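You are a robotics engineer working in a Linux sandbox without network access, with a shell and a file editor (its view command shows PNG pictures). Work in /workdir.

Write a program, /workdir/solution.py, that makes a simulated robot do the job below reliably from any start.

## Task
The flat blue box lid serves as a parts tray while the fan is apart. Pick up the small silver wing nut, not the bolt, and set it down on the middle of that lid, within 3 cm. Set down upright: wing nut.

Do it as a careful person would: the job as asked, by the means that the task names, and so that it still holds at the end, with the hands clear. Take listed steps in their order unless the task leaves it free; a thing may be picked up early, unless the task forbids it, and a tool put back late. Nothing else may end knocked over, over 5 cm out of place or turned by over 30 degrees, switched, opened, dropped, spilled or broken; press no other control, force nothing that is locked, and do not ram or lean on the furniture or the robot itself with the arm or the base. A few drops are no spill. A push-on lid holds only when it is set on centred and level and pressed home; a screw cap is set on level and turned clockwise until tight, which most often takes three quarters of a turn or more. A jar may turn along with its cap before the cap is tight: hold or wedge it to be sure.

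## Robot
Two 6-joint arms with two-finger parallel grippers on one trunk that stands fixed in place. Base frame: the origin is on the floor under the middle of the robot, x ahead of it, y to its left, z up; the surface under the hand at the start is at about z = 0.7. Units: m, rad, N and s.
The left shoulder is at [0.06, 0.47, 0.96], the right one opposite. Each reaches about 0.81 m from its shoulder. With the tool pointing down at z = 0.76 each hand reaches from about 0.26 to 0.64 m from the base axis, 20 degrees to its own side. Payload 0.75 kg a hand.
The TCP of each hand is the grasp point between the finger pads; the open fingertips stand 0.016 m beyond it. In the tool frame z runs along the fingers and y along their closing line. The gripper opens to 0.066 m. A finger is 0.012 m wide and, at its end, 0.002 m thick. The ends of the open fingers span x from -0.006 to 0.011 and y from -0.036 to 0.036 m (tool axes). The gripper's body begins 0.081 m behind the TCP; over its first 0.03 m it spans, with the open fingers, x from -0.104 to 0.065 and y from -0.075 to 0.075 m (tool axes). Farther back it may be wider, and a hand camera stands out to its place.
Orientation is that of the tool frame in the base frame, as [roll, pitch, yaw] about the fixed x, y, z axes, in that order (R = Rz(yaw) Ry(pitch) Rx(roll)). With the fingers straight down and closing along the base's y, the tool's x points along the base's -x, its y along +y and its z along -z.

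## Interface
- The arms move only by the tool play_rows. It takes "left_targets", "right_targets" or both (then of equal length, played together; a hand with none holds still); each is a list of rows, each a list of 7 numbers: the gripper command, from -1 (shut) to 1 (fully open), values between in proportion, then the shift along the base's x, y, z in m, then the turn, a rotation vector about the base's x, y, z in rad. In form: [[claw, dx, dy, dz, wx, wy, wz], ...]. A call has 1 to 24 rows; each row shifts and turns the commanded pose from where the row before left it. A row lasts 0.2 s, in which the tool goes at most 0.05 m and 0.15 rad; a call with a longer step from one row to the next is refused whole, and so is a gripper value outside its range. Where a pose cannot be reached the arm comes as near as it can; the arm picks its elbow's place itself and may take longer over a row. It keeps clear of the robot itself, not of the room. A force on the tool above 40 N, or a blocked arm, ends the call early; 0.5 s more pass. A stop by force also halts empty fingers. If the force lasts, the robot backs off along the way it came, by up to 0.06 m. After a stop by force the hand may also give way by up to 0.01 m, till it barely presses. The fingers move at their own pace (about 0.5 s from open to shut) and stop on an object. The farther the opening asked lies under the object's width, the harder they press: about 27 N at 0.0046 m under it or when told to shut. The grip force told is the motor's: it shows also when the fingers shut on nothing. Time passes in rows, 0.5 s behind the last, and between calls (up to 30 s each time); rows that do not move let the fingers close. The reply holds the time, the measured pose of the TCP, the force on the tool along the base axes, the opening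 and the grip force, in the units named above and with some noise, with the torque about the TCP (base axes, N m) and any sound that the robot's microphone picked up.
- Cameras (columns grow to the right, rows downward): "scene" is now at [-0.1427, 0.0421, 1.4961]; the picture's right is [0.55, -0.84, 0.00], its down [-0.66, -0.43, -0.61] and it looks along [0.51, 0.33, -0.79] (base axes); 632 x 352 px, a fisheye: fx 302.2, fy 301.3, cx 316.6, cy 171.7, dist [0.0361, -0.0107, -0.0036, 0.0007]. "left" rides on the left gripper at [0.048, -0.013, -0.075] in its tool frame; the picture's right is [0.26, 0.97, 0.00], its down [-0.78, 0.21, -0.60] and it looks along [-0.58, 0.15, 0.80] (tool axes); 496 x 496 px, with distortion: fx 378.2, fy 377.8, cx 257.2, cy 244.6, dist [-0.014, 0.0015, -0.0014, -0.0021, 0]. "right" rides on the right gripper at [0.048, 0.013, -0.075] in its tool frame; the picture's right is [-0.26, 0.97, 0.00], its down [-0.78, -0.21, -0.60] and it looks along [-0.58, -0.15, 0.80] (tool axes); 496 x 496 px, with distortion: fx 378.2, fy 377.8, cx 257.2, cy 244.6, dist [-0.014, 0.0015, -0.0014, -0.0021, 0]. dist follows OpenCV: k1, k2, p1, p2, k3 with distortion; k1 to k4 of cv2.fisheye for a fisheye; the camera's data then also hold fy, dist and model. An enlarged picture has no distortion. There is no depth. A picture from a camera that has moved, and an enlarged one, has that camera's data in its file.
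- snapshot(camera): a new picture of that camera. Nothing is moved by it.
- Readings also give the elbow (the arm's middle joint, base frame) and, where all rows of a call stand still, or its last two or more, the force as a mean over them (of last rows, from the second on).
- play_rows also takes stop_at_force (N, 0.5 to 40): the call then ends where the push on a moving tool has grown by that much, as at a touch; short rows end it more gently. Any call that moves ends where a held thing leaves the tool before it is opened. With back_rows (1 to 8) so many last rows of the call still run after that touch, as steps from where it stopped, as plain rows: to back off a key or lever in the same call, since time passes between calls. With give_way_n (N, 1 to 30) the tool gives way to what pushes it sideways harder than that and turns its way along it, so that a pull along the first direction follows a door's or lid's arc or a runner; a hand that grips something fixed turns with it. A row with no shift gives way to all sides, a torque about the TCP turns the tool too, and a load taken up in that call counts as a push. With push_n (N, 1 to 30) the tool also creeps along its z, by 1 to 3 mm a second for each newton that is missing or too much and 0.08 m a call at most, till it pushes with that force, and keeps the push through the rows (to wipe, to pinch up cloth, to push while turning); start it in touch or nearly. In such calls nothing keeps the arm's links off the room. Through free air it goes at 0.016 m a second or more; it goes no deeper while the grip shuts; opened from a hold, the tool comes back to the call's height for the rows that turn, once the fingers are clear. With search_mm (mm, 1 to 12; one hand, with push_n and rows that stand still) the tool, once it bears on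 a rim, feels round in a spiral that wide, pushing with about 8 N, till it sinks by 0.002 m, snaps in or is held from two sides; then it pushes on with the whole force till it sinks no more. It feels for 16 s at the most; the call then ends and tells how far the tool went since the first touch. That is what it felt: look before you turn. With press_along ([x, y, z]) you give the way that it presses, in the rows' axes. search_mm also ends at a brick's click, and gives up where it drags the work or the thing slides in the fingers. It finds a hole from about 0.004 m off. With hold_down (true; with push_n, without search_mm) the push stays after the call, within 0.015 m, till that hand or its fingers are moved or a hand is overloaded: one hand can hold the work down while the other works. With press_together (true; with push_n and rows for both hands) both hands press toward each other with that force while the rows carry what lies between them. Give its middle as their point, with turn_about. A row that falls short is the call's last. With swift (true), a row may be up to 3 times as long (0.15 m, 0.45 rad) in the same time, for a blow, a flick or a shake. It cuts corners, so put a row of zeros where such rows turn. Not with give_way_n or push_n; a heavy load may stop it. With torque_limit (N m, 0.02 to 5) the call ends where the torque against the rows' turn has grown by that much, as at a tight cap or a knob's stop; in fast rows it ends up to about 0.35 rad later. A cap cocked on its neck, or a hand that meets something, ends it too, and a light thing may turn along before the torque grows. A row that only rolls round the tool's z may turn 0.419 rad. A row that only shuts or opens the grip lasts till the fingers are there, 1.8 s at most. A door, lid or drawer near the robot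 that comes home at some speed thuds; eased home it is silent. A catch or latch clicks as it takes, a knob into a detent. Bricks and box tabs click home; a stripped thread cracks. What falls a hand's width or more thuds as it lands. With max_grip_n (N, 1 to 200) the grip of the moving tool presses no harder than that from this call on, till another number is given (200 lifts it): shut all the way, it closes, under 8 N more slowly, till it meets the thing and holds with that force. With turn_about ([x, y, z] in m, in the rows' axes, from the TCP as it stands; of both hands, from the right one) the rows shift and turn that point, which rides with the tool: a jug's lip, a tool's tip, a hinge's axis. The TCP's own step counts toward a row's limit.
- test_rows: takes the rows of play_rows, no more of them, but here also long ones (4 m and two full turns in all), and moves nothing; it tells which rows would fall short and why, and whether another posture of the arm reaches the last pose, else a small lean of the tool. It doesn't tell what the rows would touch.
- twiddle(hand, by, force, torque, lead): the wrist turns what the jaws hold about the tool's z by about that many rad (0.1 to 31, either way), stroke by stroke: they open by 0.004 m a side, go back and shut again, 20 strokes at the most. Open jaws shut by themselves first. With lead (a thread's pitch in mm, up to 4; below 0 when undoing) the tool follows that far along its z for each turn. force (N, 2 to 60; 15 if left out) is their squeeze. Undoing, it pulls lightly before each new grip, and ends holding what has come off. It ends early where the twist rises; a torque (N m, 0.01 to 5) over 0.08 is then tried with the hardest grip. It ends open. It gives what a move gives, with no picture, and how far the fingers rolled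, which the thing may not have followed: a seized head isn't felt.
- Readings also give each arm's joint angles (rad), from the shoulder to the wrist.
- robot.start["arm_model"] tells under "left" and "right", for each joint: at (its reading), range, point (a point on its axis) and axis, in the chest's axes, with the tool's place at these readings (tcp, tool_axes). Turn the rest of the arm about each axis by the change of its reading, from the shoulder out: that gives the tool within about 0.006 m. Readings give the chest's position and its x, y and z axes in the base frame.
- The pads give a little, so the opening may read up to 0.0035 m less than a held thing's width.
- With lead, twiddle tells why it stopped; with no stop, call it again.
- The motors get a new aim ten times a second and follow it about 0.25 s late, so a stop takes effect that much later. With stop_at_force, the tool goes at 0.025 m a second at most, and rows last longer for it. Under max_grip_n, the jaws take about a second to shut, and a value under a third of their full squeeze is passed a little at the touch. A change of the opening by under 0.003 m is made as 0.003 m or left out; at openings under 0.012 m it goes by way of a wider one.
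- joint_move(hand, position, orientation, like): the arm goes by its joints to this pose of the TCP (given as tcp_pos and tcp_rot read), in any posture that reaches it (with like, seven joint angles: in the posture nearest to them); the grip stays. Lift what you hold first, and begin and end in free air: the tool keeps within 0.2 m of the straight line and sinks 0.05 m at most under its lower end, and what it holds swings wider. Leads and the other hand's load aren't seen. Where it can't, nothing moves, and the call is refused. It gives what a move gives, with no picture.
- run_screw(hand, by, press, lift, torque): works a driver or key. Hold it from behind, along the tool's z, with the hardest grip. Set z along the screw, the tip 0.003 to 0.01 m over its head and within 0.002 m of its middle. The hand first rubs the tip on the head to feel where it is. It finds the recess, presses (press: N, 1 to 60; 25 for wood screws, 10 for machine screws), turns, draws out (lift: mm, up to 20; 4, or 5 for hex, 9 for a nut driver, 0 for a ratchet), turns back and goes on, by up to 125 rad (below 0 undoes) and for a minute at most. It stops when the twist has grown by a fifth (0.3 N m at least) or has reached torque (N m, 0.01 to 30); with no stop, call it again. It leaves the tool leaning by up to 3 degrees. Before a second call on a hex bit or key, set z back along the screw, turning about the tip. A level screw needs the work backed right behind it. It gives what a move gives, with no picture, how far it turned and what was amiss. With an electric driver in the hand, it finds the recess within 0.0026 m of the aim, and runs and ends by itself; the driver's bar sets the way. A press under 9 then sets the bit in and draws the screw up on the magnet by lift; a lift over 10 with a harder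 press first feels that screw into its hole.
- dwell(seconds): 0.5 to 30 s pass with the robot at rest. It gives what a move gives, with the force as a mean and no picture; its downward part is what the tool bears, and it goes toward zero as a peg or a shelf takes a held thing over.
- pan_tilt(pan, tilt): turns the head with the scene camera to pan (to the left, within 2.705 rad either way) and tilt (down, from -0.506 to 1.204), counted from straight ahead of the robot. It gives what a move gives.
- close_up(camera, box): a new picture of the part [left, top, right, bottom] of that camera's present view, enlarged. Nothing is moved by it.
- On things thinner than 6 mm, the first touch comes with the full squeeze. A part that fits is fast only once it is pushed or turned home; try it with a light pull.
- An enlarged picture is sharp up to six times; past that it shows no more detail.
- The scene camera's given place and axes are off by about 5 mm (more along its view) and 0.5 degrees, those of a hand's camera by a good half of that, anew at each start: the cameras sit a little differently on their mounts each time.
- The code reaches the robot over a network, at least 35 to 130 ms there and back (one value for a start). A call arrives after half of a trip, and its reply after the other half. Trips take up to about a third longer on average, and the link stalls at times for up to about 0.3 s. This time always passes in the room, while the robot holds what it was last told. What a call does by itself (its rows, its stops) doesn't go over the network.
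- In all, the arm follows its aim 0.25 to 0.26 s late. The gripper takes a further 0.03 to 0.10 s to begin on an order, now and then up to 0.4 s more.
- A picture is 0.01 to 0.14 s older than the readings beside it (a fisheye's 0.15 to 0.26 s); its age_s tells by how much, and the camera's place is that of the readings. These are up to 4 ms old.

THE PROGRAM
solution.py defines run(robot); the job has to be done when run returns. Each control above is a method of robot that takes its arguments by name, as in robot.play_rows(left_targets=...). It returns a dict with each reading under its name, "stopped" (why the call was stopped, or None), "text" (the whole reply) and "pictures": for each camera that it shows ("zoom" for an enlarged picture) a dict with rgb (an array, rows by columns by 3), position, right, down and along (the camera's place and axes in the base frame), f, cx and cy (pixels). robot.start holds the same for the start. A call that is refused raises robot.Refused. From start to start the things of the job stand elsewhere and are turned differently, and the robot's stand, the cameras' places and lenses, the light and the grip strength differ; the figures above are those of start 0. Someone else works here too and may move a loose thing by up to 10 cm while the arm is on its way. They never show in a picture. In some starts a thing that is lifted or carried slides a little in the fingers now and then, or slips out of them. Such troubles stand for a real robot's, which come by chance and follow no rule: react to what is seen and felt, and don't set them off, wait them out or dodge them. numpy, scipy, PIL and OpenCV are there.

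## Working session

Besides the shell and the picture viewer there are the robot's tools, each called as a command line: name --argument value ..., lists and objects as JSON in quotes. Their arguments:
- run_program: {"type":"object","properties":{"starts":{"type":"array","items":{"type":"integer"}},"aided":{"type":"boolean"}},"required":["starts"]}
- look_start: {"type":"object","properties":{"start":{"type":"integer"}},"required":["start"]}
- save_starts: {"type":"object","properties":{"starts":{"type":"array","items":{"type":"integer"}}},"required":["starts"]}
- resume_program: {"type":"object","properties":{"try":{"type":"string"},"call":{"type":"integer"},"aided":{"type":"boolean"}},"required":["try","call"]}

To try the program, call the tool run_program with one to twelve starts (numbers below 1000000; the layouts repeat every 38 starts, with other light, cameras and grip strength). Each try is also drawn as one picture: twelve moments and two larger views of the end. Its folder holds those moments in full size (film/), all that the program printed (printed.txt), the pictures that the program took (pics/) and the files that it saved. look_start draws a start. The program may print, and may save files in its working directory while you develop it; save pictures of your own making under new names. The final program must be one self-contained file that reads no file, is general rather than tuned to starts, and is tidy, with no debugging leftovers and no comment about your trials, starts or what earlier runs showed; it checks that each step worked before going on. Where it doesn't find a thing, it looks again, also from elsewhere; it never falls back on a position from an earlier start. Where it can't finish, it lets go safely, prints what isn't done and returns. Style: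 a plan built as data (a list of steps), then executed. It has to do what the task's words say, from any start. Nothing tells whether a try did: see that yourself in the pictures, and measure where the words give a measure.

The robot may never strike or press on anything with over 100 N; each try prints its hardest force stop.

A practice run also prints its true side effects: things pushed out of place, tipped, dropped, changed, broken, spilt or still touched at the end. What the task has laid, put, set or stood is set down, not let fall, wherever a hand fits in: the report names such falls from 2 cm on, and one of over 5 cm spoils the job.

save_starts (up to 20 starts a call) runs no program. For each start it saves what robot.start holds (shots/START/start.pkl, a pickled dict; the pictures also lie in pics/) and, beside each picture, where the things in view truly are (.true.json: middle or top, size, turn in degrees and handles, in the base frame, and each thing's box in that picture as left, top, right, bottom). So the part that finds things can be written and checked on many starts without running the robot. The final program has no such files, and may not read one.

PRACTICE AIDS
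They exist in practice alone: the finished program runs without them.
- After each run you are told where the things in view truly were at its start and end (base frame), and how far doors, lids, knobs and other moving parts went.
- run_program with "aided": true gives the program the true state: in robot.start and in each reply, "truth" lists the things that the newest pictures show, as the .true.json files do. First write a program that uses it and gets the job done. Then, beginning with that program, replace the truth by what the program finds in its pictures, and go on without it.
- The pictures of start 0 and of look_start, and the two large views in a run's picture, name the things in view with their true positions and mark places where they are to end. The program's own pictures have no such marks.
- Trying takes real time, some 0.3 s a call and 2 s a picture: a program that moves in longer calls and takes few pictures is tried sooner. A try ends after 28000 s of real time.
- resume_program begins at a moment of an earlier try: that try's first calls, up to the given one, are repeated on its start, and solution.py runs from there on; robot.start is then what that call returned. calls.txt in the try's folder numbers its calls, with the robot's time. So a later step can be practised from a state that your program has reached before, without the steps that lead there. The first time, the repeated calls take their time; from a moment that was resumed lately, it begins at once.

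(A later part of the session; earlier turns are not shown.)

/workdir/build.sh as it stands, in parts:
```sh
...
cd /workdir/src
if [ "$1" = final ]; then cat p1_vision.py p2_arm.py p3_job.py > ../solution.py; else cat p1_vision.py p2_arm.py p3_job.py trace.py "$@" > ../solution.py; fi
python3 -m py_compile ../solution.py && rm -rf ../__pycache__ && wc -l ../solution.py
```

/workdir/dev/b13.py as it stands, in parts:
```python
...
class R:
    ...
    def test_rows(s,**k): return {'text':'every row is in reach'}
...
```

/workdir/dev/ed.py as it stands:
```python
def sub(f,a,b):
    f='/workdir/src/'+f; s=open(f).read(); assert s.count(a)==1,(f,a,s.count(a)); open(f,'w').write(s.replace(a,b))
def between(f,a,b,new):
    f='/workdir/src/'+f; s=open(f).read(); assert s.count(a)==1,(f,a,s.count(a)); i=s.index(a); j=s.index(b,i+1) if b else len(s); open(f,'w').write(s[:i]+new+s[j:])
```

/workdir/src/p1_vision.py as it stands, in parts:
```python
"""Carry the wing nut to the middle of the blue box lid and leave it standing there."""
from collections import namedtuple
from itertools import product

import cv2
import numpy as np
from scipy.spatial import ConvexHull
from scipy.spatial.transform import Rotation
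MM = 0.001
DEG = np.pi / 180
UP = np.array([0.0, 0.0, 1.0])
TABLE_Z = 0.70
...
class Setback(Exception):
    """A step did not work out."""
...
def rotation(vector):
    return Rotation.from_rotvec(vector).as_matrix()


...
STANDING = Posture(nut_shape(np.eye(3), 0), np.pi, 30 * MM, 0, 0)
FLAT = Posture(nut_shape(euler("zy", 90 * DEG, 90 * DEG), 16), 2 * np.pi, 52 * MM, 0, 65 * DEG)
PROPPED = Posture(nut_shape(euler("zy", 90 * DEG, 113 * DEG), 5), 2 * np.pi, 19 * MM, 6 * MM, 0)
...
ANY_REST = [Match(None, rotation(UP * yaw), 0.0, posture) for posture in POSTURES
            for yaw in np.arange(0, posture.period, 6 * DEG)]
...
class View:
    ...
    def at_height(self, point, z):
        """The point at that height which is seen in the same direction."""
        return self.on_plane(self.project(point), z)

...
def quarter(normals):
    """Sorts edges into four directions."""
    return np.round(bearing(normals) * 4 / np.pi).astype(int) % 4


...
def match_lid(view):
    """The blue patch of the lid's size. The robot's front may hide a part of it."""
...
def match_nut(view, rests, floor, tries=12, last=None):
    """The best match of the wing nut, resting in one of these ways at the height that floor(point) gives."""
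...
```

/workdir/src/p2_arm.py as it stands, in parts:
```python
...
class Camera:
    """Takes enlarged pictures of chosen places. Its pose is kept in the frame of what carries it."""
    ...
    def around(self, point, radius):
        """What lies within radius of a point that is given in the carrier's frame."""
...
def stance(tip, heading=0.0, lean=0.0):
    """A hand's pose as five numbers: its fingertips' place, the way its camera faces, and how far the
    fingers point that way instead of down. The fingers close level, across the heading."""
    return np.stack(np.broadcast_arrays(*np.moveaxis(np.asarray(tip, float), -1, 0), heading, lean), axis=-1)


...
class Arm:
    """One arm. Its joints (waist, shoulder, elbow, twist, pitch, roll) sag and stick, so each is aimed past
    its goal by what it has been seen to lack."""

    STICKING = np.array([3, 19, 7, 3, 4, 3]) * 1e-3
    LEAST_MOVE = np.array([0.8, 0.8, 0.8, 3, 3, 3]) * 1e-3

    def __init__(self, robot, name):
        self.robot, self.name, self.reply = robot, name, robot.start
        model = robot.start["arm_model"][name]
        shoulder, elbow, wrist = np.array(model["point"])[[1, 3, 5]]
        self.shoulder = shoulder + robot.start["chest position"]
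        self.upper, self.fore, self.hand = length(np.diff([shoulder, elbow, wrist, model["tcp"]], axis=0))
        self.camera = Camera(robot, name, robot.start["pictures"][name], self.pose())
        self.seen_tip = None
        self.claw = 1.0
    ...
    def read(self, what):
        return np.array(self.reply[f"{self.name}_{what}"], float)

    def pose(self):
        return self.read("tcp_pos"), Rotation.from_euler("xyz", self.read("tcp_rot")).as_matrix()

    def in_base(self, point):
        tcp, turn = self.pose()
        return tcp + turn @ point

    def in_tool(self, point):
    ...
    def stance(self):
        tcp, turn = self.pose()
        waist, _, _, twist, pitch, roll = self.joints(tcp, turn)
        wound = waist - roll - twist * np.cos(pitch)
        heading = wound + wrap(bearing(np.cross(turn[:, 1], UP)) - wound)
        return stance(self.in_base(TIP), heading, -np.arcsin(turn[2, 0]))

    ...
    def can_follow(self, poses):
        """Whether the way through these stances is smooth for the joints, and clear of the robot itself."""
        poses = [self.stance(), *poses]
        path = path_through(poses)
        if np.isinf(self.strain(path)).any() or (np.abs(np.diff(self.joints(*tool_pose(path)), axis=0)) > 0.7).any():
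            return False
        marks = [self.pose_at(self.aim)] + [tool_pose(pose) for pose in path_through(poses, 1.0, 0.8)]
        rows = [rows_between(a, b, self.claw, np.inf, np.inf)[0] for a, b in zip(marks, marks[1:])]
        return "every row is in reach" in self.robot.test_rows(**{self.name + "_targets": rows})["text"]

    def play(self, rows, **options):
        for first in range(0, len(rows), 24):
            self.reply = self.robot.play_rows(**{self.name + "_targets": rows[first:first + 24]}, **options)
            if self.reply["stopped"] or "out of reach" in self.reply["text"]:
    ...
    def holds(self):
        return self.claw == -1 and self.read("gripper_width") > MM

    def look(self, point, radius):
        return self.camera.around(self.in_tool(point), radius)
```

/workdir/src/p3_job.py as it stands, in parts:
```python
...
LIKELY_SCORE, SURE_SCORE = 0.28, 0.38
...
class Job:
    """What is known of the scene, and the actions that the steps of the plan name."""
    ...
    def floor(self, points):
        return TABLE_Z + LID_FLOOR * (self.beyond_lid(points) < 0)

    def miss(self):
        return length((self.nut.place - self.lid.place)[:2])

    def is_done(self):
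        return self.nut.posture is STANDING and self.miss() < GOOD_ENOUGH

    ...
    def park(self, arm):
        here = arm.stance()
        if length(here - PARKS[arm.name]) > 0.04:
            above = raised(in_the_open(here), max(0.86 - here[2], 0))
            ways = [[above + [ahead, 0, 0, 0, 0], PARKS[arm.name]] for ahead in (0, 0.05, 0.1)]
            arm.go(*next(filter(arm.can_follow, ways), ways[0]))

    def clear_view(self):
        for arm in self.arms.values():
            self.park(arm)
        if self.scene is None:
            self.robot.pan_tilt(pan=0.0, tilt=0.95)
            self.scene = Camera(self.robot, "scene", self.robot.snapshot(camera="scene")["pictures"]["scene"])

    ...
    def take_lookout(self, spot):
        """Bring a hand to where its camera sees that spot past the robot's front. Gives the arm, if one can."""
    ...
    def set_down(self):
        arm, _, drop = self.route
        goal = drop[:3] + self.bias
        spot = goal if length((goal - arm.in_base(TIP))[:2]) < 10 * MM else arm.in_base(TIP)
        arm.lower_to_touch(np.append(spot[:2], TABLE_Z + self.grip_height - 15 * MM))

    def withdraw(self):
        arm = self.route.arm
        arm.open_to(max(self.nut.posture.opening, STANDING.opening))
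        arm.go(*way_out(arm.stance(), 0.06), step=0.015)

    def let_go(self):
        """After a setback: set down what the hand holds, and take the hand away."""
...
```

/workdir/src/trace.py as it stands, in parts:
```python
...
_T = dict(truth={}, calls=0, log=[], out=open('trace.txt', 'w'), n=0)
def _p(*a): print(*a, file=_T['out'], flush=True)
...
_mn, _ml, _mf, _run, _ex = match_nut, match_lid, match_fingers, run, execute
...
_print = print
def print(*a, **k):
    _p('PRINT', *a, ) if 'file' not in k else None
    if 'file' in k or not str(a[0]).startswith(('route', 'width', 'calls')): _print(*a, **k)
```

```bash
cd /workdir; cat src/p3_job.py; cat src/trace.py
```

```text
# ---------------------------------------------------------------- the job

PARKS = {"left": stance((0.36, 0.42, 0.96)), "right": stance((0.36, -0.38, 0.96))}
WORK_AREA = np.array([0.42, 0.07, TABLE_Z])
SCENE_SPOTS = [np.array([x, y, TABLE_Z]) for x, y in ((0.37, -0.12), (0.37, 0.18), (0.37, -0.36), (0.62, -0.1))]
HAND_SPOTS = [np.array([x, y, TABLE_Z]) for x in (0.21, 0.34) for y in (-0.11, 0, -0.22, 0.11, -0.33, 0.22)]

HEADINGS = np.arange(-180, 180, 15) * DEG
LEANS = np.arange(-30, 46, 5) * DEG
SKEWS = np.array([0, -12, 12, -24, 24]) * DEG

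HOVER_GAP = 70 * MM
CARRY_HEIGHT = 40 * MM
HANG = 12 * MM  # how much lower the nut hangs once it is swung up by its wing tips
IN_THE_OPEN = 0.30  # nearer to the robot, its own body hides the table and cramps the hands
RELAY_COST = 2.5
LIKELY_SCORE, SURE_SCORE = 0.28, 0.38
GOOD_ENOUGH = 20 * MM

Route = namedtuple("Route", "arm pick drop")


def over(place, heading, lean):
    """The stance that has the fingertips on the ground on both sides of the hub of a nut standing at this place."""
    slant = np.sin(lean)[..., None]
    return stance(place + 4 * MM * slant * level(heading) + (1 + 5 * np.abs(slant)) * MM * UP, heading, lean)


def lean_cost(lean):
    """A leaning hand comes near the table with its body."""
    return np.interp(lean / DEG, (-36, -20, -10, 0, 10, 20, 35, 51), (11, 0.7, 0.15, 0, 0.15, 0.6, 2, 11), np.inf, np.inf)


def in_the_open(pose):
    return np.maximum(pose, [IN_THE_OPEN, *pose[1:]])


def way_in(pick):
    hover = drawn_back(pick, HOVER_GAP)
    return [in_the_open(raised(hover, 0.06)), hover]


def way_out(pose, height):
    """Up by that height, and out from under the robot's front."""
    above = pose + [np.clip(0.22 - pose[0], 0, 0.025), 0, height, 0, 0]
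    return [above, in_the_open(above)]


class Job:
    """What is known of the scene, and the actions that the steps of the plan name."""

    def __init__(self, robot):
        self.robot = robot
        self.arms = {name: Arm(robot, name) for name in PARKS}
        self.scene = self.overview = self.lid = self.nut = self.route = None
        self.failed_routes, self.failed_searches = [], 0
        self.scene_place = None
        self.skew = self.grip_height = 0.0
        self.bias = np.zeros(3)

    def beyond_lid(self, points):
        return outside_lid((points - self.lid.place) @ self.lid.turn)

    def floor(self, points):
        return TABLE_Z + LID_FLOOR * (self.beyond_lid(points) < 0)

    def miss(self):
        return length((self.nut.place - self.lid.place)[:2])

    def is_done(self):
        return self.nut.posture is STANDING and self.miss() < GOOD_ENOUGH

    def over_nut(self, heading, lean):
        return over(self.nut.place + self.nut.posture.ledge * UP, heading, lean)

    # -- survey

    def park(self, arm):
        here = arm.stance()
        if length(here - PARKS[arm.name]) > 0.04:
            above = raised(in_the_open(here), max(0.86 - here[2], 0))
            ways = [[above + [ahead, 0, 0, 0, 0], PARKS[arm.name]] for ahead in (0, 0.05, 0.1)]
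            arm.go(*next(filter(arm.can_follow, ways), ways[0]))

    def clear_view(self):
        for arm in self.arms.values():
            self.park(arm)
        if self.scene is None:
            self.robot.pan_tilt(pan=0.0, tilt=0.95)
            self.scene = Camera(self.robot, "scene", self.robot.snapshot(camera="scene")["pictures"]["scene"])

    def find_lid(self):
        for shift, radius in (((0, 0, 0), 0.45), ((0.05, 0.15, 0), 0.5), ((0.05, -0.2, 0), 0.5)):
            view = self.scene.around(WORK_AREA + shift, radius)
            lid = match_lid(view)
            if lid.score > 0.25:
                self.lid, self.overview = lid, view
                return
        raise Setback("the blue lid was not found")

    def examine(self, look, spot, radius):
        """The best match of the nut near that spot. A likely one is checked in a closer picture."""
        may_lie = self.failed_routes or self.failed_searches
        nut = match_nut(look(spot, radius), [rest for rest in ANY_REST if may_lie or rest.posture is STANDING], self.floor)
        if nut.score < LIKELY_SCORE:
            return nut
        view = look(nut.place + 10 * MM * UP, 0.055)
        nut = match_nut(view, ANY_REST, self.floor, 4, nut)
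        return nut._replace(place=view.at_height(nut.place, self.floor(nut.place)))

    def take_lookout(self, spot):
        """Bring a hand to where its camera sees that spot past the robot's front. Gives the arm, if one can."""
        poses = stance(spot + 0.16 * UP - 0.09 * level(HEADINGS), HEADINGS, 20 * DEG)
        cramped = (np.maximum(IN_THE_OPEN - poses[:, 0], 0) / 0.03) ** 2
        options = [(cost + length((arm.unwound(pose) - arm.stance()) * [2, 2, 2, 0.1, 0]), arm, arm.unwound(pose))
                   for arm in self.arms.values() for pose, cost in zip(poses, arm.strain(poses) + cramped) if cost < 5]
        for _, arm, pose in sorted(options, key=lambda option: option[0]):
            self.park(next(other for other in self.arms.values() if other is not arm))
            if arm.can_follow([pose]):
                arm.claw = 1.0
                arm.go(pose)
                return arm
        return None

    def find_nut(self):
        """Look from the head, then from the hands: first where the robot's front hides the table from the head."""
        known, glimpses = [] if self.nut is None else [self.nut.place], []
        for spot in known + SCENE_SPOTS:
            glimpses.append(self.examine(self.scene.around, spot, 0.165))
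            if glimpses[-1].score > SURE_SCORE:
                self.nut, self.scene_place = glimpses[-1], glimpses[-1].place
                return
        likeliest = (known + [best_of(glimpses).place])[0]
        for spot in sorted(HAND_SPOTS, key=lambda spot: (spot[0], abs(spot[1] - likeliest[1]))):
            spot = spot + (0, 0.11 * wrap(self.failed_searches / 3, 1), 0)
            arm = self.take_lookout(spot)
            nut = arm and self.examine(arm.look, spot, 0.1)
            if nut and nut.score > SURE_SCORE:
                self.nut, self.scene_place = nut, None
                return
        self.failed_searches += 1
        raise Setback("the wing nut was not found")

    # -- choice of a route

    def spots(self):
        """Where the nut may be set down, and the cost of each: the lid's middle, then places for a handover."""
        grid = np.array([(x, y, TABLE_Z) for x in IN_THE_OPEN + np.arange(0, 0.25, 0.03)
                         for y in np.arange(-0.2, 0.3, 0.03)])
        detour = length(grid - self.nut.place) + length(grid - self.lid.place) - self.miss()
        gap = self.beyond_lid(grid)
        costs = RELAY_COST + np.where(gap < 0, 0, 1 + (clutter(self.overview, grid) / 0.08) ** 4)
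        usable = (np.abs(gap) > 0.05) & (costs < 10) & (detour < 0.25)
        spots = np.vstack([self.lid.place, grid[usable]])
        spots[:, 2] = self.floor(spots)
        return spots, np.append(0, costs[usable]) + length(spots - self.nut.place)

    def hindrance(self, arm, picks):
        """The cost of a finger's coming down on the lid's rim, and of a grip like one that has failed there."""
        tcp, turn = tool_pose(picks)
        gap = np.min([self.beyond_lid(tcp + turn @ (TIP + (x, y, 0))) for x in (-8 * MM, 8 * MM)
                      for y in np.array([-1, 1]) * (self.nut.posture.opening / 2 + 6 * MM)], axis=0)
        cost = (self.beyond_lid(self.nut.place) > 0) * (np.maximum(5 * MM - gap, 0) / (4 * MM)) ** 2
        for failed in self.failed_routes:
            apart = wrap(picks - failed.pick) / [0.03, 0.03, 0.03, 20 * DEG, 15 * DEG]
            cost += 3 * (failed.arm is arm) * np.exp(-length(apart) ** 2)
        return cost

    def ways_on(self, spots, side):
        """Kinds of set-down, each a change of lean and the cost of the rest of the job for each spot and heading.
        A standing nut keeps its lean. A fallen one is swung up, or first laid where that can be done."""
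        strains = np.array([arm.strain(over(spots[:, None, None], HEADINGS[:, None], LEANS))
                            for arm in self.arms.values()])
        swing, half = side * self.nut.posture.swing, len(HEADINGS) // 2
        standing = (strains + strains[:, :1].min(axis=2, keepdims=True) + lean_cost(LEANS)).min(axis=(0, 3))
        standing = np.minimum(standing, np.roll(standing, half, axis=1))
        standing[0] = 0
        if not swing:
            return [(0, standing)]
        ahead, behind = ((strains + lean_cost(LEANS + sign * swing)).min(axis=(0, 3)) for sign in (1, -1))
        return [(swing, standing.min(axis=1, keepdims=True)), (0, 20 + np.minimum(ahead, np.roll(behind, half, axis=1)))]

    def routes(self):
        """Ways to bring the nut to the lid's middle, easiest first. Where no hand can do it alone, one sets the
        nut down in the other's reach."""
        spots, spot_costs = self.spots()
        skews = SKEWS[:, None] if self.nut.posture is STANDING else np.zeros((1, 1))
        options = []
        for side in (1, -1):
            picks = self.over_nut(bearing(side * self.nut.turn[:, 0]) + skews, LEANS)
            for arm, (swing, onward) in product(self.arms.values(), self.ways_on(spots, side)):
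                pick_costs = (arm.strain(picks) + self.hindrance(arm, picks) + (skews / (15 * DEG)) ** 2
                              + np.maximum(lean_cost(LEANS), lean_cost(LEANS + swing)))
                drops = over(spots[:, None], HEADINGS, (LEANS + swing)[:, None, None])
                drop_costs = arm.strain(drops) + onward + spot_costs[:, None]
                for grip, lean in np.argwhere(np.isfinite(pick_costs)):
                    turning = np.abs(wrap(picks[grip, lean, 3] - HEADINGS))
                    costs = (pick_costs[grip, lean] + drop_costs[lean] + 0.1 * turning).ravel()
                    options += [(costs[k], Route(arm, picks[grip, lean], drops[lean].reshape(-1, 5)[k]))
                                for k in np.argsort(costs)[:16] if np.isfinite(costs[k])]
        return [route for _, route in sorted(options, key=lambda option: option[0])]

    def first_clear(self, routes, margin):
        """The first route that keeps the arm that far from the robot's own body."""
        nearer, reachable, tests = np.array([margin, 0, 5 * MM, 0, 0]), {}, 0
        for arm, pick, drop in routes:
            pick, drop = arm.unwound(pick), arm.unwound(drop)
            fetch, key = [*way_in(pick), pick - nearer, *way_out(pick, CARRY_HEIGHT)], (arm, *pick)
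            if key not in reachable:
                reachable[key] = arm.can_follow(fetch)
            if reachable[key] and tests < 200:
                tests += 1
                if arm.can_follow([*fetch, raised(drop, CARRY_HEIGHT - LID_FLOOR), drop - nearer, raised(drop, 0.06)]):
                    return Route(arm, pick, drop)
        return None

    def choose_route(self):
        routes = self.routes()
        self.route = self.first_clear(routes, 14 * MM) or self.first_clear(routes, 0)
        if self.route is None:
            raise Setback("no hand can bring the wing nut to the lid")

    # -- transfer

    def see_fingertips(self):
        """Find where the hand's camera sees the fingertips, so that they can be steered by its pictures."""
        arm, sightings = self.route.arm, []
        if arm.seen_tip is not None:
            return
        arm.open_to(FULL_OPENING)
        for shift in ((0, 0, -0.02), (0, -0.15 * np.sign(arm.shoulder[1]), -0.05), (0.1, 0, -0.03)):
            arm.go(PARKS[arm.name] + [*shift, 0, 0])
            fingers = match_fingers(arm.camera.whole(), *arm.pose())
            sightings.append(fingers._replace(place=arm.in_tool(fingers.place + fingers.turn @ TIP)))
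            if fingers.score > 0.33:
                break
        if best_of(sightings).score < 0.22:
            raise Setback("the hand's camera does not show its fingertips")
        arm.seen_tip = best_of(sightings).place

    def sight_nut(self, radius, moved):
        arm, last = self.route.arm, self.nut
        for wider in (1, 1.6):
            view = arm.look(last.place + 10 * MM * UP, radius * wider)
            nut = match_nut(view, swung(last, 0, -8, 8, -16, 16), lambda _: last.place[2], 3, last)
            if nut.score > SURE_SCORE and length(nut.place - last.place) < moved:
                self.nut = nut
                return
        raise Setback("the wing nut is not where it was")

    def hover(self):
        arm, pick, _ = self.route
        arm.claw = float(2 * self.nut.posture.opening / FULL_OPENING - 1)
        self.skew = pick[3] - yaw_of(self.nut)
        arm.go(*way_in(pick), within=5 * MM)
        self.sight_nut(0.07, 0.05)

    def grip_stance(self):
        arm, pick, _ = self.route
        heading = pick[3] + wrap(yaw_of(self.nut) + self.skew - pick[3], np.pi)
        pose = self.over_nut(heading, pick[4])
        return stance(pose[:3] + arm.in_base(TIP) - arm.in_base(arm.seen_tip), *pose[3:])

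    def close_in(self, gap, above, within):
        arm = self.route.arm
        for _ in range(4):
            arm.go(raised(drawn_back(self.grip_stance(), gap), above), within=within, step=0.015)
            self.sight_nut(0.04, 0.015)
            if length(raised(drawn_back(self.grip_stance(), gap), above)[:3] - arm.in_base(TIP)) < 1.5 * within:
                return
        raise Setback("the fingers do not settle over the wing nut")

    def straddle(self):
        """Once the fingertips touch the ground, they and the nut are equally far down, which fixes its place."""
        arm = self.route.arm
        for _ in range(4):
            arm.lower_to_touch(self.grip_stance()[:3] - 15 * MM * UP)
            self.sight_nut(0.04, 0.015)
            depth = (self.grip_stance() - arm.stance())[2]
            if depth < -9 * MM:
                raise Setback("a finger rests on something")
            sight = self.nut.place - arm.in_base(arm.camera.eye)
            self.nut = self.nut._replace(place=self.nut.place - sight * depth / sight[2])
            if length((self.grip_stance() - arm.stance())[:2]) < 2.5 * MM:
                return
            arm.go(raised(arm.stance(), 14 * MM), step=0.015)
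        raise Setback("the fingers do not settle beside the wing nut")

    def press_flat(self):
        """A nut propped on its wing tips gives no hold. Fingers that close over its hub rock it flat."""
        arm = self.route.arm
        arm.lower_to_touch(self.grip_stance()[:3] - 15 * MM * UP)
        arm.open_to(0)

    def grip(self):
        arm = self.route.arm
        self.grip_height = arm.in_base(TIP)[2] - self.floor(self.nut.place)
        arm.open_to(0)
        if not 12 * MM < self.nut.posture.opening - arm.read("gripper_width") < 21 * MM:
            raise Setback("the fingers did not close on the wing nut")
        self.bias = np.zeros(3)
        if self.scene_place is not None:
            self.bias = (arm.stance() - over(self.scene_place, *arm.stance()[3:]))[:3] * [1, 1, 0]

    def carry(self):
        arm, pick, drop = self.route
        height = TABLE_Z + CARRY_HEIGHT + self.grip_height
        above, outside = way_out(arm.stance(), height - arm.stance()[2])
        end = stance([*(drop[:3] + self.bias)[:2], height + HANG * (drop[4] != pick[4])], *drop[3:])
        for pose in [above, *path_through([above, outside, end], 0.06, 0.5)]:
            self.nut = self.nut._replace(place=pose[:3])
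            arm.go(pose, within=5 * MM, step=0.02)
            if not arm.holds():
                raise Setback("the wing nut slipped out of the fingers")

    def set_down(self):
        arm, _, drop = self.route
        goal = drop[:3] + self.bias
        spot = goal if length((goal - arm.in_base(TIP))[:2]) < 10 * MM else arm.in_base(TIP)
        arm.lower_to_touch(np.append(spot[:2], TABLE_Z + self.grip_height - 15 * MM))

    def withdraw(self):
        arm = self.route.arm
        arm.open_to(max(self.nut.posture.opening, STANDING.opening))
        arm.go(*way_out(arm.stance(), 0.06), step=0.015)

    def let_go(self):
        """After a setback: set down what the hand holds, and take the hand away."""
        if self.route is None:
            return
        arm = self.route.arm
        self.failed_routes.append(self.route)
        for needed, action in ((arm.holds(), self.set_down), (arm.stance()[2] < 0.8, self.withdraw)):
            try:
                if needed:
                    action()
            except (Setback, self.robot.Refused) as trouble:
                print(f"While letting go: {trouble}.")


# ---------------------------------------------------------------- the plan

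Step = namedtuple("Step", "name action arguments", defaults=[{}])

SURVEY = [
    Step("clear the view", Job.clear_view),
    Step("find the lid", Job.find_lid),
    Step("find the wing nut", Job.find_nut),
    Step("take the hands clear", Job.clear_view),
]
APPROACH = [
    Step("choose a hand and a route", Job.choose_route),
    Step("see where the fingertips are", Job.see_fingertips),
    Step("hover over the wing nut", Job.hover),
    Step("come nearer", Job.close_in, dict(gap=20 * MM, above=15 * MM, within=3 * MM)),
    Step("come down to the wings", Job.close_in, dict(gap=0, above=15 * MM, within=2.5 * MM)),
]
TRANSFER = APPROACH + [
    Step("put the fingers round the wing nut", Job.straddle),
    Step("grip it", Job.grip),
    Step("carry it", Job.carry),
    Step("set it down", Job.set_down),
    Step("let go and withdraw", Job.withdraw),
]
FLATTEN = APPROACH + [
    Step("press the fallen wing nut flat", Job.press_flat),
    Step("withdraw", Job.withdraw),
]
PLANS = {STANDING: TRANSFER, FLAT: TRANSFER, PROPPED: FLATTEN}
ROUNDS, SEARCHES = 12, 3


def execute(job, steps):
    for step in steps:
        try:
            step.action(job, **step.arguments)
        except (Setback, job.robot.Refused) as trouble:
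            print(f"Could not {step.name}: {trouble}.")
            return False
    return True


def run(robot):
    job = Job(robot)
    for rounds_left in range(ROUNDS, -1, -1):
        if job.failed_searches == SEARCHES:
            break
        if not execute(job, SURVEY):
            continue
        if job.is_done():
            print(f"Done: the wing nut stands {job.miss() / MM:.0f} mm from the middle of the lid.")
            return
        if rounds_left and not execute(job, PLANS[job.nut.posture]):
            job.let_go()
    print("Not done: the wing nut does not stand on the middle of the lid.")


# ================= development trace (not part of the program) =================
import pickle as _pk, time as _tm
np.set_printoptions(precision=1, suppress=True, linewidth=200)
_T = dict(truth={}, calls=0, log=[], out=open('trace.txt', 'w'), n=0)
def _p(*a): print(*a, file=_T['out'], flush=True)
def _draw(v, shape, m, half, name):
    pts, n = shape.edges(v, m[0], m[1])
    if not len(pts): return
    uv = v.project(pts); c = v.project(pts.mean(0)); size = 320; k = size / (2 * half * MM * v.scale(m[0]))
    M = np.array([[k, 0, size / 2 - k * c[0]], [0, k, size / 2 - k * c[1]]])
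    im = cv2.warpAffine((np.exp(v.shade) - 20).clip(0, 255)[..., ::-1].astype(np.uint8), M, (size, size), flags=cv2.INTER_CUBIC)
    for p in (uv @ M[:, :2].T + M[:, 2]).clip(-1000, 1000): cv2.circle(im, tuple(np.round(p * 16).astype(int).tolist()), 10, (0, 255, 0), -1, cv2.LINE_AA, 4)
    cv2.putText(im, '%d %s %.2f' % (_T['calls'], name, m[2]), (3, 14), 0, 0.5, (0, 0, 255), 1)
    cv2.imwrite('ov_%03d_%s.jpg' % (_T['calls'], name), im)
class _Robot:
    def __init__(s, r): s._r = r; s.start = r.start; s.Refused = r.Refused
    def __getattr__(s, k):
        f = getattr(s._r, k)
        def g(**kw):
            rep = f(**kw); _T['calls'] += 1
            for t in rep.get('truth', []) or []:
                if isinstance(t, dict) and 'name' in t: _T['truth'][t['name']] = t
            _T['log'].append((k, kw, {a: b for a, b in rep.items() if a != 'pictures'}))
            if k == 'play_rows':
                h = 'left' if 'left_targets' in kw else 'right'
                R = Rotation.from_euler('xyz', rep[h + '_tcp_rot']).as_matrix(); tip = rep[h + '_tcp_pos'] + R @ TIP
                _p('      #%d %s n%d tip' % (_T['calls'], h[0], len(kw[h + '_targets'])), (tip - UP * .7) * 1000, 'w %.1f' % (rep[h + '_gripper_width'] * 1000), 'F', np.array(rep[h + '_ft_force']), 't', rep['time_s'], rep['stopped'] or '', [l for l in rep['text'].split('\n') if 'sound' in l.lower() or 'reach' in l] or '')
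            elif k == 'test_rows': _p('      #%d test' % _T['calls'], rep['text'][:150].replace('\n', ' '))
            return rep
        return g
_mn, _ml, _mf, _run, _ex = match_nut, match_lid, match_fingers, run, execute
def match_nut(view, *a, **k):
    t0 = _tm.process_time(); m = _mn(view, *a, **k); t = _T['truth'].get('wing nut')
    _p('   #%d nut %.2f' % (_T['calls'], m.score), (m.place - UP * .7) * 1000, '%s yaw %.0f tilt %.1f' % ('P%d' % POSTURES.index(m.posture or STANDING), bearing(m.turn[:, 0]) / DEG, np.arccos(min(m.turn[2, 2], 1)) / DEG), 'px/mm %.1f cpu %.1f' % (view.scale(m.place) * MM, _tm.process_time() - t0), (t['centre'], t['yaw'], t['tilt']) if t else '')
    _T.setdefault('nuts', []).append(dict(call=_T['calls'], m=tuple(m)[:3], posture=POSTURES.index(m.posture or STANDING), truth=t, last=tuple(a[3])[:3] if len(a) > 3 and a[2] == 3 else None)); _pk.dump(_T['nuts'], open('nuts.pkl', 'wb'))
    m.posture and _draw(view, m.posture.shape, m, 32, 'nut'); return m
def match_lid(view):
    m = _ml(view); t = _T['truth'].get('box lid'); _p('   #%d lid %.2f' % (_T['calls'], m.score), (m.place - UP * .7) * 1000, t['centre'] if t else ''); _draw(view, LID, m, 270, 'lid'); return m
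def match_fingers(view, p, R):
    m = _mf(view, p, R); _p('   #%d fingers %.2f' % (_T['calls'], m.score), R.T @ (m.place - p) * 1000); return m
def execute(job, steps):
    def wrapped(s):
        def f(job, **k):
            _p('==', s.name, '#%d' % _T['calls'])
            try: s.action(job, **k)
            except Exception as e: _p('!!', repr(e)); raise
            if s.action.__name__ == 'choose_route':
                r = job.route; f = lambda q: '(%.3f %.3f h%.0f l%.0f)' % (q[0], q[1], q[3] / DEG, q[4] / DEG)
                txt = 'route %s %s -> %s ' % (r.arm.name, f(r.pick), f(r.drop)); _p('  ', txt); print(txt)
            if s.action.__name__ == 'grip': print('width %.1f' % (job.route.arm.read('gripper_width') * 1000), 'bias', job.bias * 1000)
        return s._replace(action=f)
    return _ex(job, [wrapped(s) for s in steps])
def run(robot):
    try: _run(_Robot(robot))
    finally: _pk.dump(_T['log'], open('log.pkl', 'wb')); print('calls', _T['calls'])
_g0 = _Robot.__getattr__
def _g1(s, k):
    g = _g0(s, k)
    def h(**kw):
        rep = g(**kw)
        if k == 'play_rows':
            for t in rep.get('truth', []) or []:
                key = (t['centre'], t.get('tilt'))
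                if t['name'] in ('wing nut', 'box lid', 'bolt') and _T.setdefault('last', {}).get(t['name']) != key:
                    _T['last'][t['name']] = key; _p('                     true', t['name'], t['centre'], t.get('yaw'), t.get('tilt'))
        return rep
    return h
_Robot.__getattr__ = _g1
_print = print
def print(*a, **k):
    _p('PRINT', *a, ) if 'file' not in k else None
    if 'file' in k or not str(a[0]).startswith(('route', 'width', 'calls')): _print(*a, **k)
```

```bash
cd /workdir; grep -n "!!\|==\|force\|route" runs/023_start93/trace.txt | cut -c1-220 | head -90
```

```text
1:== clear the view #0
8:== find the lid #6
10:== find the wing nut #7
13:== take the hands clear #9
14:== choose a hand and a route #9
17:   route right (0.331 -0.179 h23 l0) -> (0.300 0.010 h15 l0) 
18:PRINT route right (0.331 -0.179 h23 l0) -> (0.300 0.010 h15 l0) 
19:== see where the fingertips are #11
24:== hover over the wing nut #14
28:== come nearer #17
31:== come down to the wings #19
34:== put the fingers round the wing nut #21
46:== grip it #32
50:== carry it #33
64:!! Setback('the wing nut slipped out of the fingers')
68:== clear the view #42
71:== find the lid #44
73:== find the wing nut #45
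76:== take the hands clear #47
77:== choose a hand and a route #47
80:   route right (0.323 -0.085 h32 l-15) -> (0.299 0.011 h-45 l-15) 
81:PRINT route right (0.323 -0.085 h32 l-15) -> (0.299 0.011 h-45 l-15) 
82:== see where the fingertips are #49
83:== hover over the wing nut #49
87:== come nearer #52
90:== come down to the wings #54
97:      #61 r n2 tip [329.6 -70.5  19.9] w 29.6 F [3.8 4.9 1.4] t 78.7 stopped in row 2 (right hand): the force on the tool passed its limit at 40 N (the readings are from after the stop); the commanded pose is now the 
99:!! Setback('the right arm was stopped: stopped in row 2 (right hand): the force on the tool passed its limit at 40 N (the readings are from after the stop); the commanded pose is now the measured one')
100:PRINT Could not come down to the wings: the right arm was stopped: stopped in row 2 (right hand): the force on the tool passed its limit at 40 N (the readings are from after the stop); the commanded pose is now the m
103:== clear the view #63
106:== find the lid #65
108:== find the wing nut #66
111:== take the hands clear #68
112:== choose a hand and a route #68
115:   route right (0.323 -0.085 h200 l20) -> (0.299 0.011 h135 l20) 
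116:PRINT route right (0.323 -0.085 h200 l20) -> (0.299 0.011 h135 l20) 
117:== see where the fingertips are #70
118:== hover over the wing nut #70
123:== come nearer #74
126:== come down to the wings #76
131:== put the fingers round the wing nut #79
149:== grip it #92
153:== carry it #93
164:== set it down #98
198:== let go and withdraw #114
202:== clear the view #116
206:== find the lid #119
208:== find the wing nut #120
211:== take the hands clear #122
214:== choose a hand and a route #124
217:   route left (0.303 0.002 h-42 l0) -> (0.360 0.147 h-45 l0) 
218:PRINT route left (0.303 0.002 h-42 l0) -> (0.360 0.147 h-45 l0) 
219:== see where the fingertips are #126
223:== hover over the wing nut #129
227:== come nearer #132
230:== come down to the wings #134
234:== put the fingers round the wing nut #137
255:== grip it #149
260:== carry it #150
277:!! Setback('the wing nut slipped out of the fingers')
281:== clear the view #160
284:== find the lid #162
286:== find the wing nut #163
289:== take the hands clear #165
290:== choose a hand and a route #165
293:   route left (0.377 0.164 h-163 l0) -> (0.361 0.148 h-165 l0) 
294:PRINT route left (0.377 0.164 h-163 l0) -> (0.361 0.148 h-165 l0) 
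295:== see where the fingertips are #167
296:== hover over the wing nut #167
301:== come nearer #171
304:== come down to the wings #173
307:== press the fallen wing nut flat #175
323:== withdraw #185
326:== clear the view #187
330:== find the lid #190
332:== find the wing nut #191
335:== take the hands clear #193
336:== choose a hand and a route #193
339:   route left (0.384 0.163 h15 l-25) -> (0.364 0.148 h15 l40) 
340:PRINT route left (0.384 0.163 h15 l-25) -> (0.364 0.148 h15 l40) 
341:== see where the fingertips are #195
342:== hover over the wing nut #195
346:== come nearer #198
349:== come down to the wings #200
352:== put the fingers round the wing nut #202
368:== grip it #213
373:== carry it #214
384:== set it down #219
413:== let go and withdraw #234
417:== clear the view #236
```

```bash
cd /workdir; sed -n 72,103p runs/023_start93/trace.txt | cut -c1-260; ls runs/023_start93 | head -40; sed -n 55,64p runs/023_start93/calls.txt | cut -c1-400
```

```text
   #45 lid 0.56 [356.4 136.6   0. ] [0.361, 0.149, 0.712]
== find the wing nut #45
   #46 nut 0.53 [325.3 -84.4  -2.7] P0 yaw 9 tilt 1.9 px/mm 1.8 cpu 7.8 ([0.328, -0.073, 0.71], -171.0, 0)
   #47 nut 0.54 [328.2 -85.   -7.7] P0 yaw 8 tilt 2.6 px/mm 1.9 cpu 6.7 ([0.328, -0.073, 0.71], -171.0, 0)
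== take the hands clear #47
== choose a hand and a route #47
      #48 test every row is in reach
      #49 test every row is in reach
   route right (0.323 -0.085 h32 l-15) -> (0.299 0.011 h-45 l-15) 
PRINT route right (0.323 -0.085 h32 l-15) -> (0.299 0.011 h-45 l-15) 
== see where the fingertips are #49
== hover over the wing nut #49
      #50 r n13 tip [338.5 -82.8  69.5] w 30.0 F [1.2 0.9 4.7] t 68.5  
      #51 r n2 tip [337.3 -75.2  67.7] w 30.0 F [-12.5 -17.6   2.7] t 69.5  
   #52 nut 0.57 [333.8 -72.8  -9.9] P0 yaw 8 tilt 1.1 px/mm 3.2 cpu 0.4 ([0.328, -0.073, 0.71], -171.0, 0)
== come nearer #52
      #53 r n5 tip [334.2 -70.8  32.1] w 30.0 F [3.1 2.8 4.7] t 71.6  
   #54 nut 0.62 [332.9 -72.6  -9.4] P0 yaw 7 tilt 1.6 px/mm 6.0 cpu 0.3 ([0.328, -0.073, 0.71], -171.0, 0)
== come down to the wings #54
      #55 r n3 tip [328.7 -71.7  20.2] w 29.6 F [ 1.5 -2.6 11.1] t 73.2  
      #56 r n2 tip [328.7 -71.5  20.2] w 29.2 F [ 6.8  7.  17.2] t 74.1  
      #57 r n2 tip [328.7 -71.4  20. ] w 29.2 F [ 6.3  6.6 23.6] t 75.1  
      #58 r n2 tip [328.8 -71.4  19.8] w 29.2 F [ 8.5  5.3 28.2] t 76.1  
      #59 r n2 tip [328.8 -71.3  19.7] w 28.8 F [ 7.8  5.6 31.8] t 77.0  
   #60 nut 0.62 [333.4 -72.4 -10.3] P0 yaw 7 tilt 0.8 px/mm 5.8 cpu 0.3 ([0.328, -0.073, 0.71], -171.0, 0)
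      #61 r n2 tip [329.6 -70.5  19.9] w 29.6 F [3.8 4.9 1.4] t 78.7 stopped in row 2 (right hand): the force on the tool passed its limit at 40 N (the readings are from after the stop); the commanded pose is now the measured one 
                     true box lid [0.362, 0.15, 0.712] 66.0 0
!! Setback('the right arm was stopped: stopped in row 2 (right hand): the force on the tool passed its limit at 40 N (the readings are from after the stop); the commanded pose is now the measured one')
PRINT Could not come down to the wings: the right arm was stopped: stopped in row 2 (right hand): the force on the tool passed its limit at 40 N (the readings are from after the stop); the commanded pose is now the measured one.
      #62 r n1 tip [329.6 -70.6  19.9] w 30.0 F [4.1 5.3 0.6] t 79.4  
      #63 r n8 tip [329.2 -71.3  75.4] w 30.0 F [-1.2 -1.2 -8.1] t 81.6  
== clear the view #63
calls.txt
film
film.png
log.pkl
nuts.pkl
ov_007_lid.jpg
ov_008_nut.jpg
ov_009_nut.jpg
ov_017_nut.jpg
ov_019_nut.jpg
ov_021_nut.jpg
ov_032_nut.jpg
ov_045_lid.jpg
ov_046_nut.jpg
ov_047_nut.jpg
ov_052_nut.jpg
ov_054_nut.jpg
ov_060_nut.jpg
ov_066_lid.jpg
ov_067_nut.jpg
ov_068_nut.jpg
ov_074_nut.jpg
ov_076_nut.jpg
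ov_079_nut.jpg
ov_092_nut.jpg
ov_120_lid.jpg
ov_121_nut.jpg
ov_122_nut.jpg
ov_132_nut.jpg
ov_134_nut.jpg
ov_137_nut.jpg
ov_149_nut.jpg
ov_163_lid.jpg
ov_164_nut.jpg
ov_165_nut.jpg
ov_171_nut.jpg
ov_173_nut.jpg
ov_175_nut.jpg
ov_191_lid.jpg
ov_192_nut.jpg
55 73.2 s play_rows
56 74.1 s play_rows
57 75.1 s play_rows
58 76.1 s play_rows
59 77.0 s play_rows
60 77.1 s close_up
61 78.7 s play_rows
62 79.4 s play_rows
63 81.6 s play_rows
64 81.7 s test_rows
```

```bash
cd /workdir; cat > /tmp/f.py <<'E'
import re,glob,numpy as np,collections
d=collections.defaultdict(list)
for f in sorted(glob.glob('runs/01[5-9]_*/trace.txt')+glob.glob('runs/02*_*/trace.txt')):
    step=None
    for l in open(f):
        if l.startswith('=='): step=l[3:].split('#')[0].strip()
        m=re.search(r'#(\d+) [lr] n\d+ tip \[(.*?)\] w (\S+) F \[(.*?)\]',l)
        if m: d[step].append((float(m.group(4).split()[2]),f.split('/')[1],m.group(1),m.group(2)))
for k,v in d.items():
    v.sort(); a=np.array([x[0] for x in v])
    print(k,len(v),np.percentile(a,[0,50,95,99,100]).round(1),[x[:3] for x in v[-7:]])
E
python3 /tmp/f.py | cut -c1-330; cat dev/ed.py
```

```text
clear the view 452 [-11.2   0.    3.3   3.9   6.6] [(3.8, '021_start85', '2'), (3.9, '021_start85', '219'), (4.0, '022_start94', '332'), (4.1, '019_start69', '4'), (4.1, '021_start85', '145'), (4.1, '023_start91', '529'), (6.6, '021_start87', '150')]
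hover over the wing nut 488 [-10.8   3.9   6.2   7.1   8. ] [(6.8, '022_start94', '274'), (7.1, '019_start63', '33'), (7.3, '021_start88', '184'), (7.3, '023_start91', '67'), (7.6, '021_start86', '389'), (7.6, '021_start86', '509'), (8.0, '019_start63', '30')]
come nearer 293 [-10.2   4.9   6.9   8.    8.8] [(7.6, '015_start34', '15'), (7.7, '018_start53', '35'), (7.8, '022_start94', '246'), (8.0, '022_start94', '276'), (8.1, '017_start46', '18'), (8.1, '022_start94', '187'), (8.8, '023_start91', '87')]
come down to the wings 222 [-9.3  5.5  8.  22.3 31.8] [(8.4, '021_start87', '123'), (8.8, '023_start91', '90'), (11.1, '023_start93', '55'), (17.2, '023_start93', '56'), (23.6, '023_start93', '57'), (28.2, '023_start93', '58'), (31.8, '023_start93', '59')]
put the fingers round the hub 1966 [-13.2   6.1  14.1  19.   30.8] [(22.0, '015_start34', '27'), (22.4, '020_start82', '74'), (23.4, '022_start93', '30'), (24.1, '020_start77', '68'), (25.8, '022_start90', '83'), (27.5, '018_start62', '32'), (30.8, '020_start82', '107')]
grip the hub 213 [-10.6   4.9  14.2  17.5  20.1] [(15.0, '017_start46', '44'), (15.0, '021_start87', '141'), (15.5, '021_start87', '144'), (16.1, '022_start90', '179'), (17.7, '022_start90', '180'), (17.8, '022_start90', '178'), (20.1, '022_start90', '181')]
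carry the wing nut over the lid 596 [-13.2  -7.3   5.2   6.1   7.4] [(6.1, '019_start63', '135'), (6.2, '019_start63', '138'), (6.5, '019_start63', '137'), (6.8, '020_start81', '116'), (6.9, '019_start71', '62'), (6.9, '021_start85', '82'), (7.4, '019_start67', '38')]
set it down 1197 [-10.5   5.4  10.7  14.3  26. ] [(16.5, '015_start40', '99'), (17.1, '015_start42', '51'), (19.3, '019_start66', '133'), (19.4, '015_start42', '52'), (20.3, '015_start40', '100'), (20.7, '015_start4', '47'), (26.0, '015_start4', '48')]
let go and withdraw 158 [-11.   -4.8   7.4   9.6  10.4] [(8.2, '018_start62', '123'), (8.3, '021_start88', '284'), (9.0, '019_start66', '135'), (9.2, '018_start59', '118'), (9.4, '019_start71', '84'), (9.8, '019_start74', '306'), (10.4, '019_start68', '146')]
see where the fingertips are 181 [-9.8  0.5  7.4  7.9  7.9] [(7.5, '018_start62', '66'), (7.6, '018_start54', '13'), (7.6, '018_start56', '121'), (7.7, '019_start65', '16'), (7.9, '022_start94', '55'), (7.9, '023_start91', '145'), (7.9, '023_start94', '55')]
find the wing nut 1140 [-10.4  -1.3   1.8   4.    7.5] [(4.9, '021_start87', '412'), (5.0, '021_start84', '543'), (5.1, '021_start89', '629'), (5.4, '021_start89', '769'), (5.5, '021_start89', '417'), (5.8, '021_start84', '343'), (7.5, '021_start88', '466')]
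take the hands clear 82 [-10.8  -5.1   6.1   7.5   7.9] [(5.2, '021_start84', '55'), (5.7, '018_start58', '68'), (6.1, '019_start71', '92'), (6.5, '021_start87', '54'), (7.0, '019_start74', '263'), (7.4, '019_start64', '110'), (7.9, '019_start63', '162')]
put the fingers round the wing nut 305 [-10.6   6.1  12.1  16.3  23.7] [(14.6, '023_start94', '134'), (15.1, '023_start91', '44'), (16.3, '023_start90', '91'), (16.3, '023_start91', '45'), (17.2, '023_start93', '29'), (19.8, '023_start90', '56'), (23.7, '023_start93', '30')]
grip it 28 [-1.1  4.9  9.3 11.3 11.9] [(6.5, '023_start90', '59'), (6.7, '023_start93', '33'), (7.4, '023_start91', '193'), (7.6, '023_start91', '502'), (8.8, '023_start93', '214'), (9.6, '023_start91', '106'), (11.9, '023_start93', '93')]
carry it 137 [-12.1  -7.7   4.5   5.2   5.7] [(4.7, '023_start90', '134'), (4.8, '023_start91', '110'), (5.1, '023_start91', '51'), (5.2, '023_start90', '100'), (5.2, '023_start90', '98'), (5.2, '023_start93', '157'), (5.7, '023_start90', '97')]
press the fallen wing nut flat 41 [-8.7  5.3 10.4 13.3 14.4] [(7.9, '023_start93', '182'), (9.4, '023_start90', '168'), (10.2, '023_start90', '171'), (10.3, '023_start91', '430'), (10.4, '023_start90', '169'), (11.7, '023_start93', '183'), (14.4, '023_start90', '238')]
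withdraw 8 [-9.4 -6.   5.2  5.3  5.3] [(-8.2, '023_start90', '242'), (-8.1, '023_start91', '435'), (-7.5, '023_start90', '173'), (-4.4, '023_start91', '434'), (4.7, '023_start90', '172'), (5.0, '023_start90', '241'), (5.3, '023_start93', '186')]
def sub(f,a,b):
    f='/workdir/src/'+f; s=open(f).read(); assert s.count(a)==1,(f,a,s.count(a)); open(f,'w').write(s.replace(a,b))
def between(f,a,b,new):
    f='/workdir/src/'+f; s=open(f).read(); assert s.count(a)==1,(f,a,s.count(a)); i=s.index(a); j=s.index(b,i+1) if b else len(s); open(f,'w').write(s[:i]+new+s[j:])
```

```bash
cd /workdir; cp -r src dev/src_v3; cd dev; cat > /tmp/e.py <<'E'
from ed import *
sub('p1_vision.py','''"""Carry the wing nut to the middle of the blue box lid and leave it standing there."""
''','''"""Carry the wing nut to the middle of the blue box lid and leave it standing there.

The lid and the nut are found by fitting their outlines to the cameras' pictures. A hand is steered round the nut's
hub by its own camera, finds the ground by touch, carries the nut low and sets it down by touch. The head then looks
at the result, and the plan is run again till the nut stands in its place.
"""
''')
sub('p1_vision.py','''    """Sorts edges into four directions."""''','''    """Which of four directions each edge has."""''')
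sub('p2_arm.py','''        return "every row is in reach" in self.robot.test_rows(**{self.name + "_targets": rows})["text"]
''','''        try:
            return "every row is in reach" in self.robot.test_rows(**{self.name + "_targets": rows})["text"]
        except self.robot.Refused:
            return False
''')
sub('p2_arm.py','''                break
            tcp, turn = self.pose()
''','''                break
            if self.read("ft_force")[2] > self.RESTING_FORCE:
                raise Setback("the hand rests on something")
            tcp, turn = self.pose()
''')
sub('p2_arm.py','''    LEAST_MOVE = np.array([0.8, 0.8, 0.8, 3, 3, 3]) * 1e-3
''','''    LEAST_MOVE = np.array([0.8, 0.8, 0.8, 3, 3, 3]) * 1e-3
    RESTING_FORCE = 18  # more than the joints' friction can feign
''')
sub('p3_job.py','''WORK_AREA = np.array([0.42, 0.07, TABLE_Z])
''','''HEAD_PANS, HEAD_TILT = (0.0, 0.4, -0.4), 0.95
WORK_AREA = np.array([0.42, 0.07, TABLE_Z])
''')
sub('p3_job.py','''    return np.interp(lean / DEG, (-36, -20, -10, 0, 10, 20, 35, 51), (11, 0.7, 0.15, 0, 0.15, 0.6, 2, 11), np.inf, np.inf)
''','''    leans, costs = (-36, -20, -10, 0, 10, 20, 35, 51), (11, 0.7, 0.15, 0, 0.15, 0.6, 2, 11)
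    return np.interp(lean / DEG, leans, costs, np.inf, np.inf)
''')
sub('p3_job.py','''        self.scene = self.overview = self.lid = self.nut = self.route = None
        self.failed_routes, self.failed_searches = [], 0
        self.scene_place = None
        self.skew = self.grip_height = 0.0
        self.bias = np.zeros(3)
''','''        self.pan = self.scene = self.overview = self.lid = self.nut = self.route = None
        self.failed_routes, self.failed_searches = [], 0
        self.skew = self.grip_height = 0.0
        self.scene_place = None  # where the head saw the nut
        self.bias = np.zeros(3)  # from where the head sees a place to where the hand is read when it is there
''')
between('p3_job.py','''    def clear_view(self):''','''    def take_lookout(self''','''    def clear_view(self):
        for arm in self.arms.values():
            self.park(arm)

    def turn_head(self, pan):
        if pan != self.pan:
            self.robot.pan_tilt(pan=pan, tilt=HEAD_TILT)
            self.scene = Camera(self.robot, "scene", self.robot.snapshot(camera="scene")["pictures"]["scene"])
            self.pan = pan

    def find_lid(self):
        for pan in HEAD_PANS:
            self.turn_head(pan)
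            view = self.scene.around(rotation(UP * pan) @ WORK_AREA, 0.45)
            lid = match_lid(view)
            if lid.score > LID_SCORE:
                self.lid, self.overview = lid, view
                return
        self.failed_searches += 1
        raise Setback("the blue lid was not found")

    def examine(self, look, spot, radius):
        """The best match of the nut near that spot. A likely one is checked in a closer picture."""
        may_have_fallen = self.failed_routes or self.failed_searches
        rests = [rest for rest in ANY_REST if may_have_fallen or rest.posture is STANDING]
        nut = match_nut(look(spot, radius), rests, self.floor)
        if nut.score < LIKELY_SCORE:
            return nut
        view = look(nut.place + 10 * MM * UP, 0.055)
        nut = match_nut(view, ANY_REST, self.floor, 4, nut)
        return nut._replace(place=view.at_height(nut.place, self.floor(nut.place)))

''')
sub('p3_job.py','''LIKELY_SCORE, SURE_SCORE = 0.28, 0.38''','''LID_SCORE, LIKELY_SCORE, SURE_SCORE = 0.25, 0.28, 0.38''')
sub('p3_job.py','''        return [(swing, standing.min(axis=1, keepdims=True)), (0, 20 + np.minimum(ahead, np.roll(behind, half, axis=1)))]
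''','''        laid = 20 + np.minimum(ahead, np.roll(behind, half, axis=1))
        return [(swing, standing.min(axis=1, keepdims=True)), (0, laid)]
''')
between('p3_job.py','''    def let_go(self):''',None,'''    def abandon_route(self):
        """After a setback: set down what the hand holds."""
        if self.route is not None:
            self.failed_routes.append(self.route)
            if self.route.arm.holds():
                self.set_down()

    def back_off(self):
        if self.route is not None and self.route.arm.stance()[2] < TABLE_Z + 0.1:
            self.withdraw()


# ---------------------------------------------------------------- the plan

Step = namedtuple("Step", "name action arguments", defaults=[()])

SURVEY = [
    Step("clear the view", Job.clear_view),
    Step("find the lid", Job.find_lid),
    Step("find the wing nut", Job.find_nut),
    Step("take the hands clear", Job.clear_view),
]
APPROACH = [
    Step("choose a hand and a route", Job.choose_route),
    Step("see where the fingertips are", Job.see_fingertips),
    Step("hover over the wing nut", Job.hover),
    Step("come nearer", Job.close_in, dict(gap=20 * MM, above=15 * MM, within=3 * MM)),
    Step("come down to the wings", Job.close_in, dict(gap=0, above=15 * MM, within=2.5 * MM)),
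]
TRANSFER = APPROACH + [
    Step("put the fingers round the wing nut", Job.straddle),
    Step("grip it", Job.grip),
    Step("carry it", Job.carry),
    Step("set it down", Job.set_down),
    Step("let go and withdraw", Job.withdraw),
]
FLATTEN = APPROACH + [
    Step("press the fallen wing nut flat", Job.press_flat),
    Step("withdraw", Job.withdraw),
]
RETREAT = [
    Step("set down what the hand holds", Job.abandon_route),
    Step("let go and back off", Job.back_off),
]
PLANS = {STANDING: TRANSFER, FLAT: TRANSFER, PROPPED: FLATTEN}
ROUNDS, SEARCHES = 12, 3


def attempt(job, step):
    """Whether the step worked. No kind of trouble may end the program with the nut still in the hand."""
    try:
        step.action(job, **dict(step.arguments))
    except Exception as trouble:
        print(f"Could not {step.name}: {trouble}.")
        return False
    return True


def execute(job, steps):
    """Go through the steps as long as each works."""
    return all(attempt(job, step) for step in steps)


def run(robot):
    job = Job(robot)
    for rounds_left in range(ROUNDS, -1, -1):
        if job.failed_searches == SEARCHES:
            break
        if not execute(job, SURVEY):
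            continue
        if job.is_done():
            print(f"Done: the wing nut stands {job.miss() / MM:.0f} mm from the middle of the lid.")
            return
        if rounds_left and not execute(job, PLANS[job.nut.posture]):
            for step in RETREAT:
                attempt(job, step)
    attempt(job, SURVEY[-1])
    print("Not done: the wing nut was not seen to stand on the middle of the lid.")
''')
E
PYTHONPATH=. python3 /tmp/e.py; cd ..; python3 - <<'E'
p='/workdir/src/trace.py'; s=open(p).read()
a=s.index('def execute(job, steps):'); b=s.index('def run(robot):')
s=s[:a]+'''def attempt(job, s):
    def f(job, **k):
        _p('==', s.name, '#%d' % _T['calls'])
        try: s.action(job, **k)
        except Exception as e:
            _p('!!', repr(e))
            if not isinstance(e, Setback):
                import traceback; _print('UNEXPECTED', traceback.format_exc())
            raise
        if s.action.__name__ == 'choose_route':
            r = job.route; f = lambda q: '(%.3f %.3f h%.0f l%.0f)' % (q[0], q[1], q[3] / DEG, q[4] / DEG)
            txt = 'route %s %s -> %s ' % (r.arm.name, f(r.pick), f(r.drop)); _p('  ', txt); print(txt)
        if s.action.__name__ == 'grip': print('width %.1f' % (job.route.arm.read('gripper_width') * 1000), 'bias', job.bias * 1000)
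    return _ex(job, s._replace(action=f))
'''+s[b:]
s=s.replace('match_fingers, run, execute','match_fingers, run, attempt')
open(p,'w').write(s)
E
./build.sh; awk 'length>120{print FILENAME": "FNR": "length}' src/p*.py; python3 -m pyflakes src/../solution.py 2>/dev/null | head
```

```text
1069 ../solution.py
```

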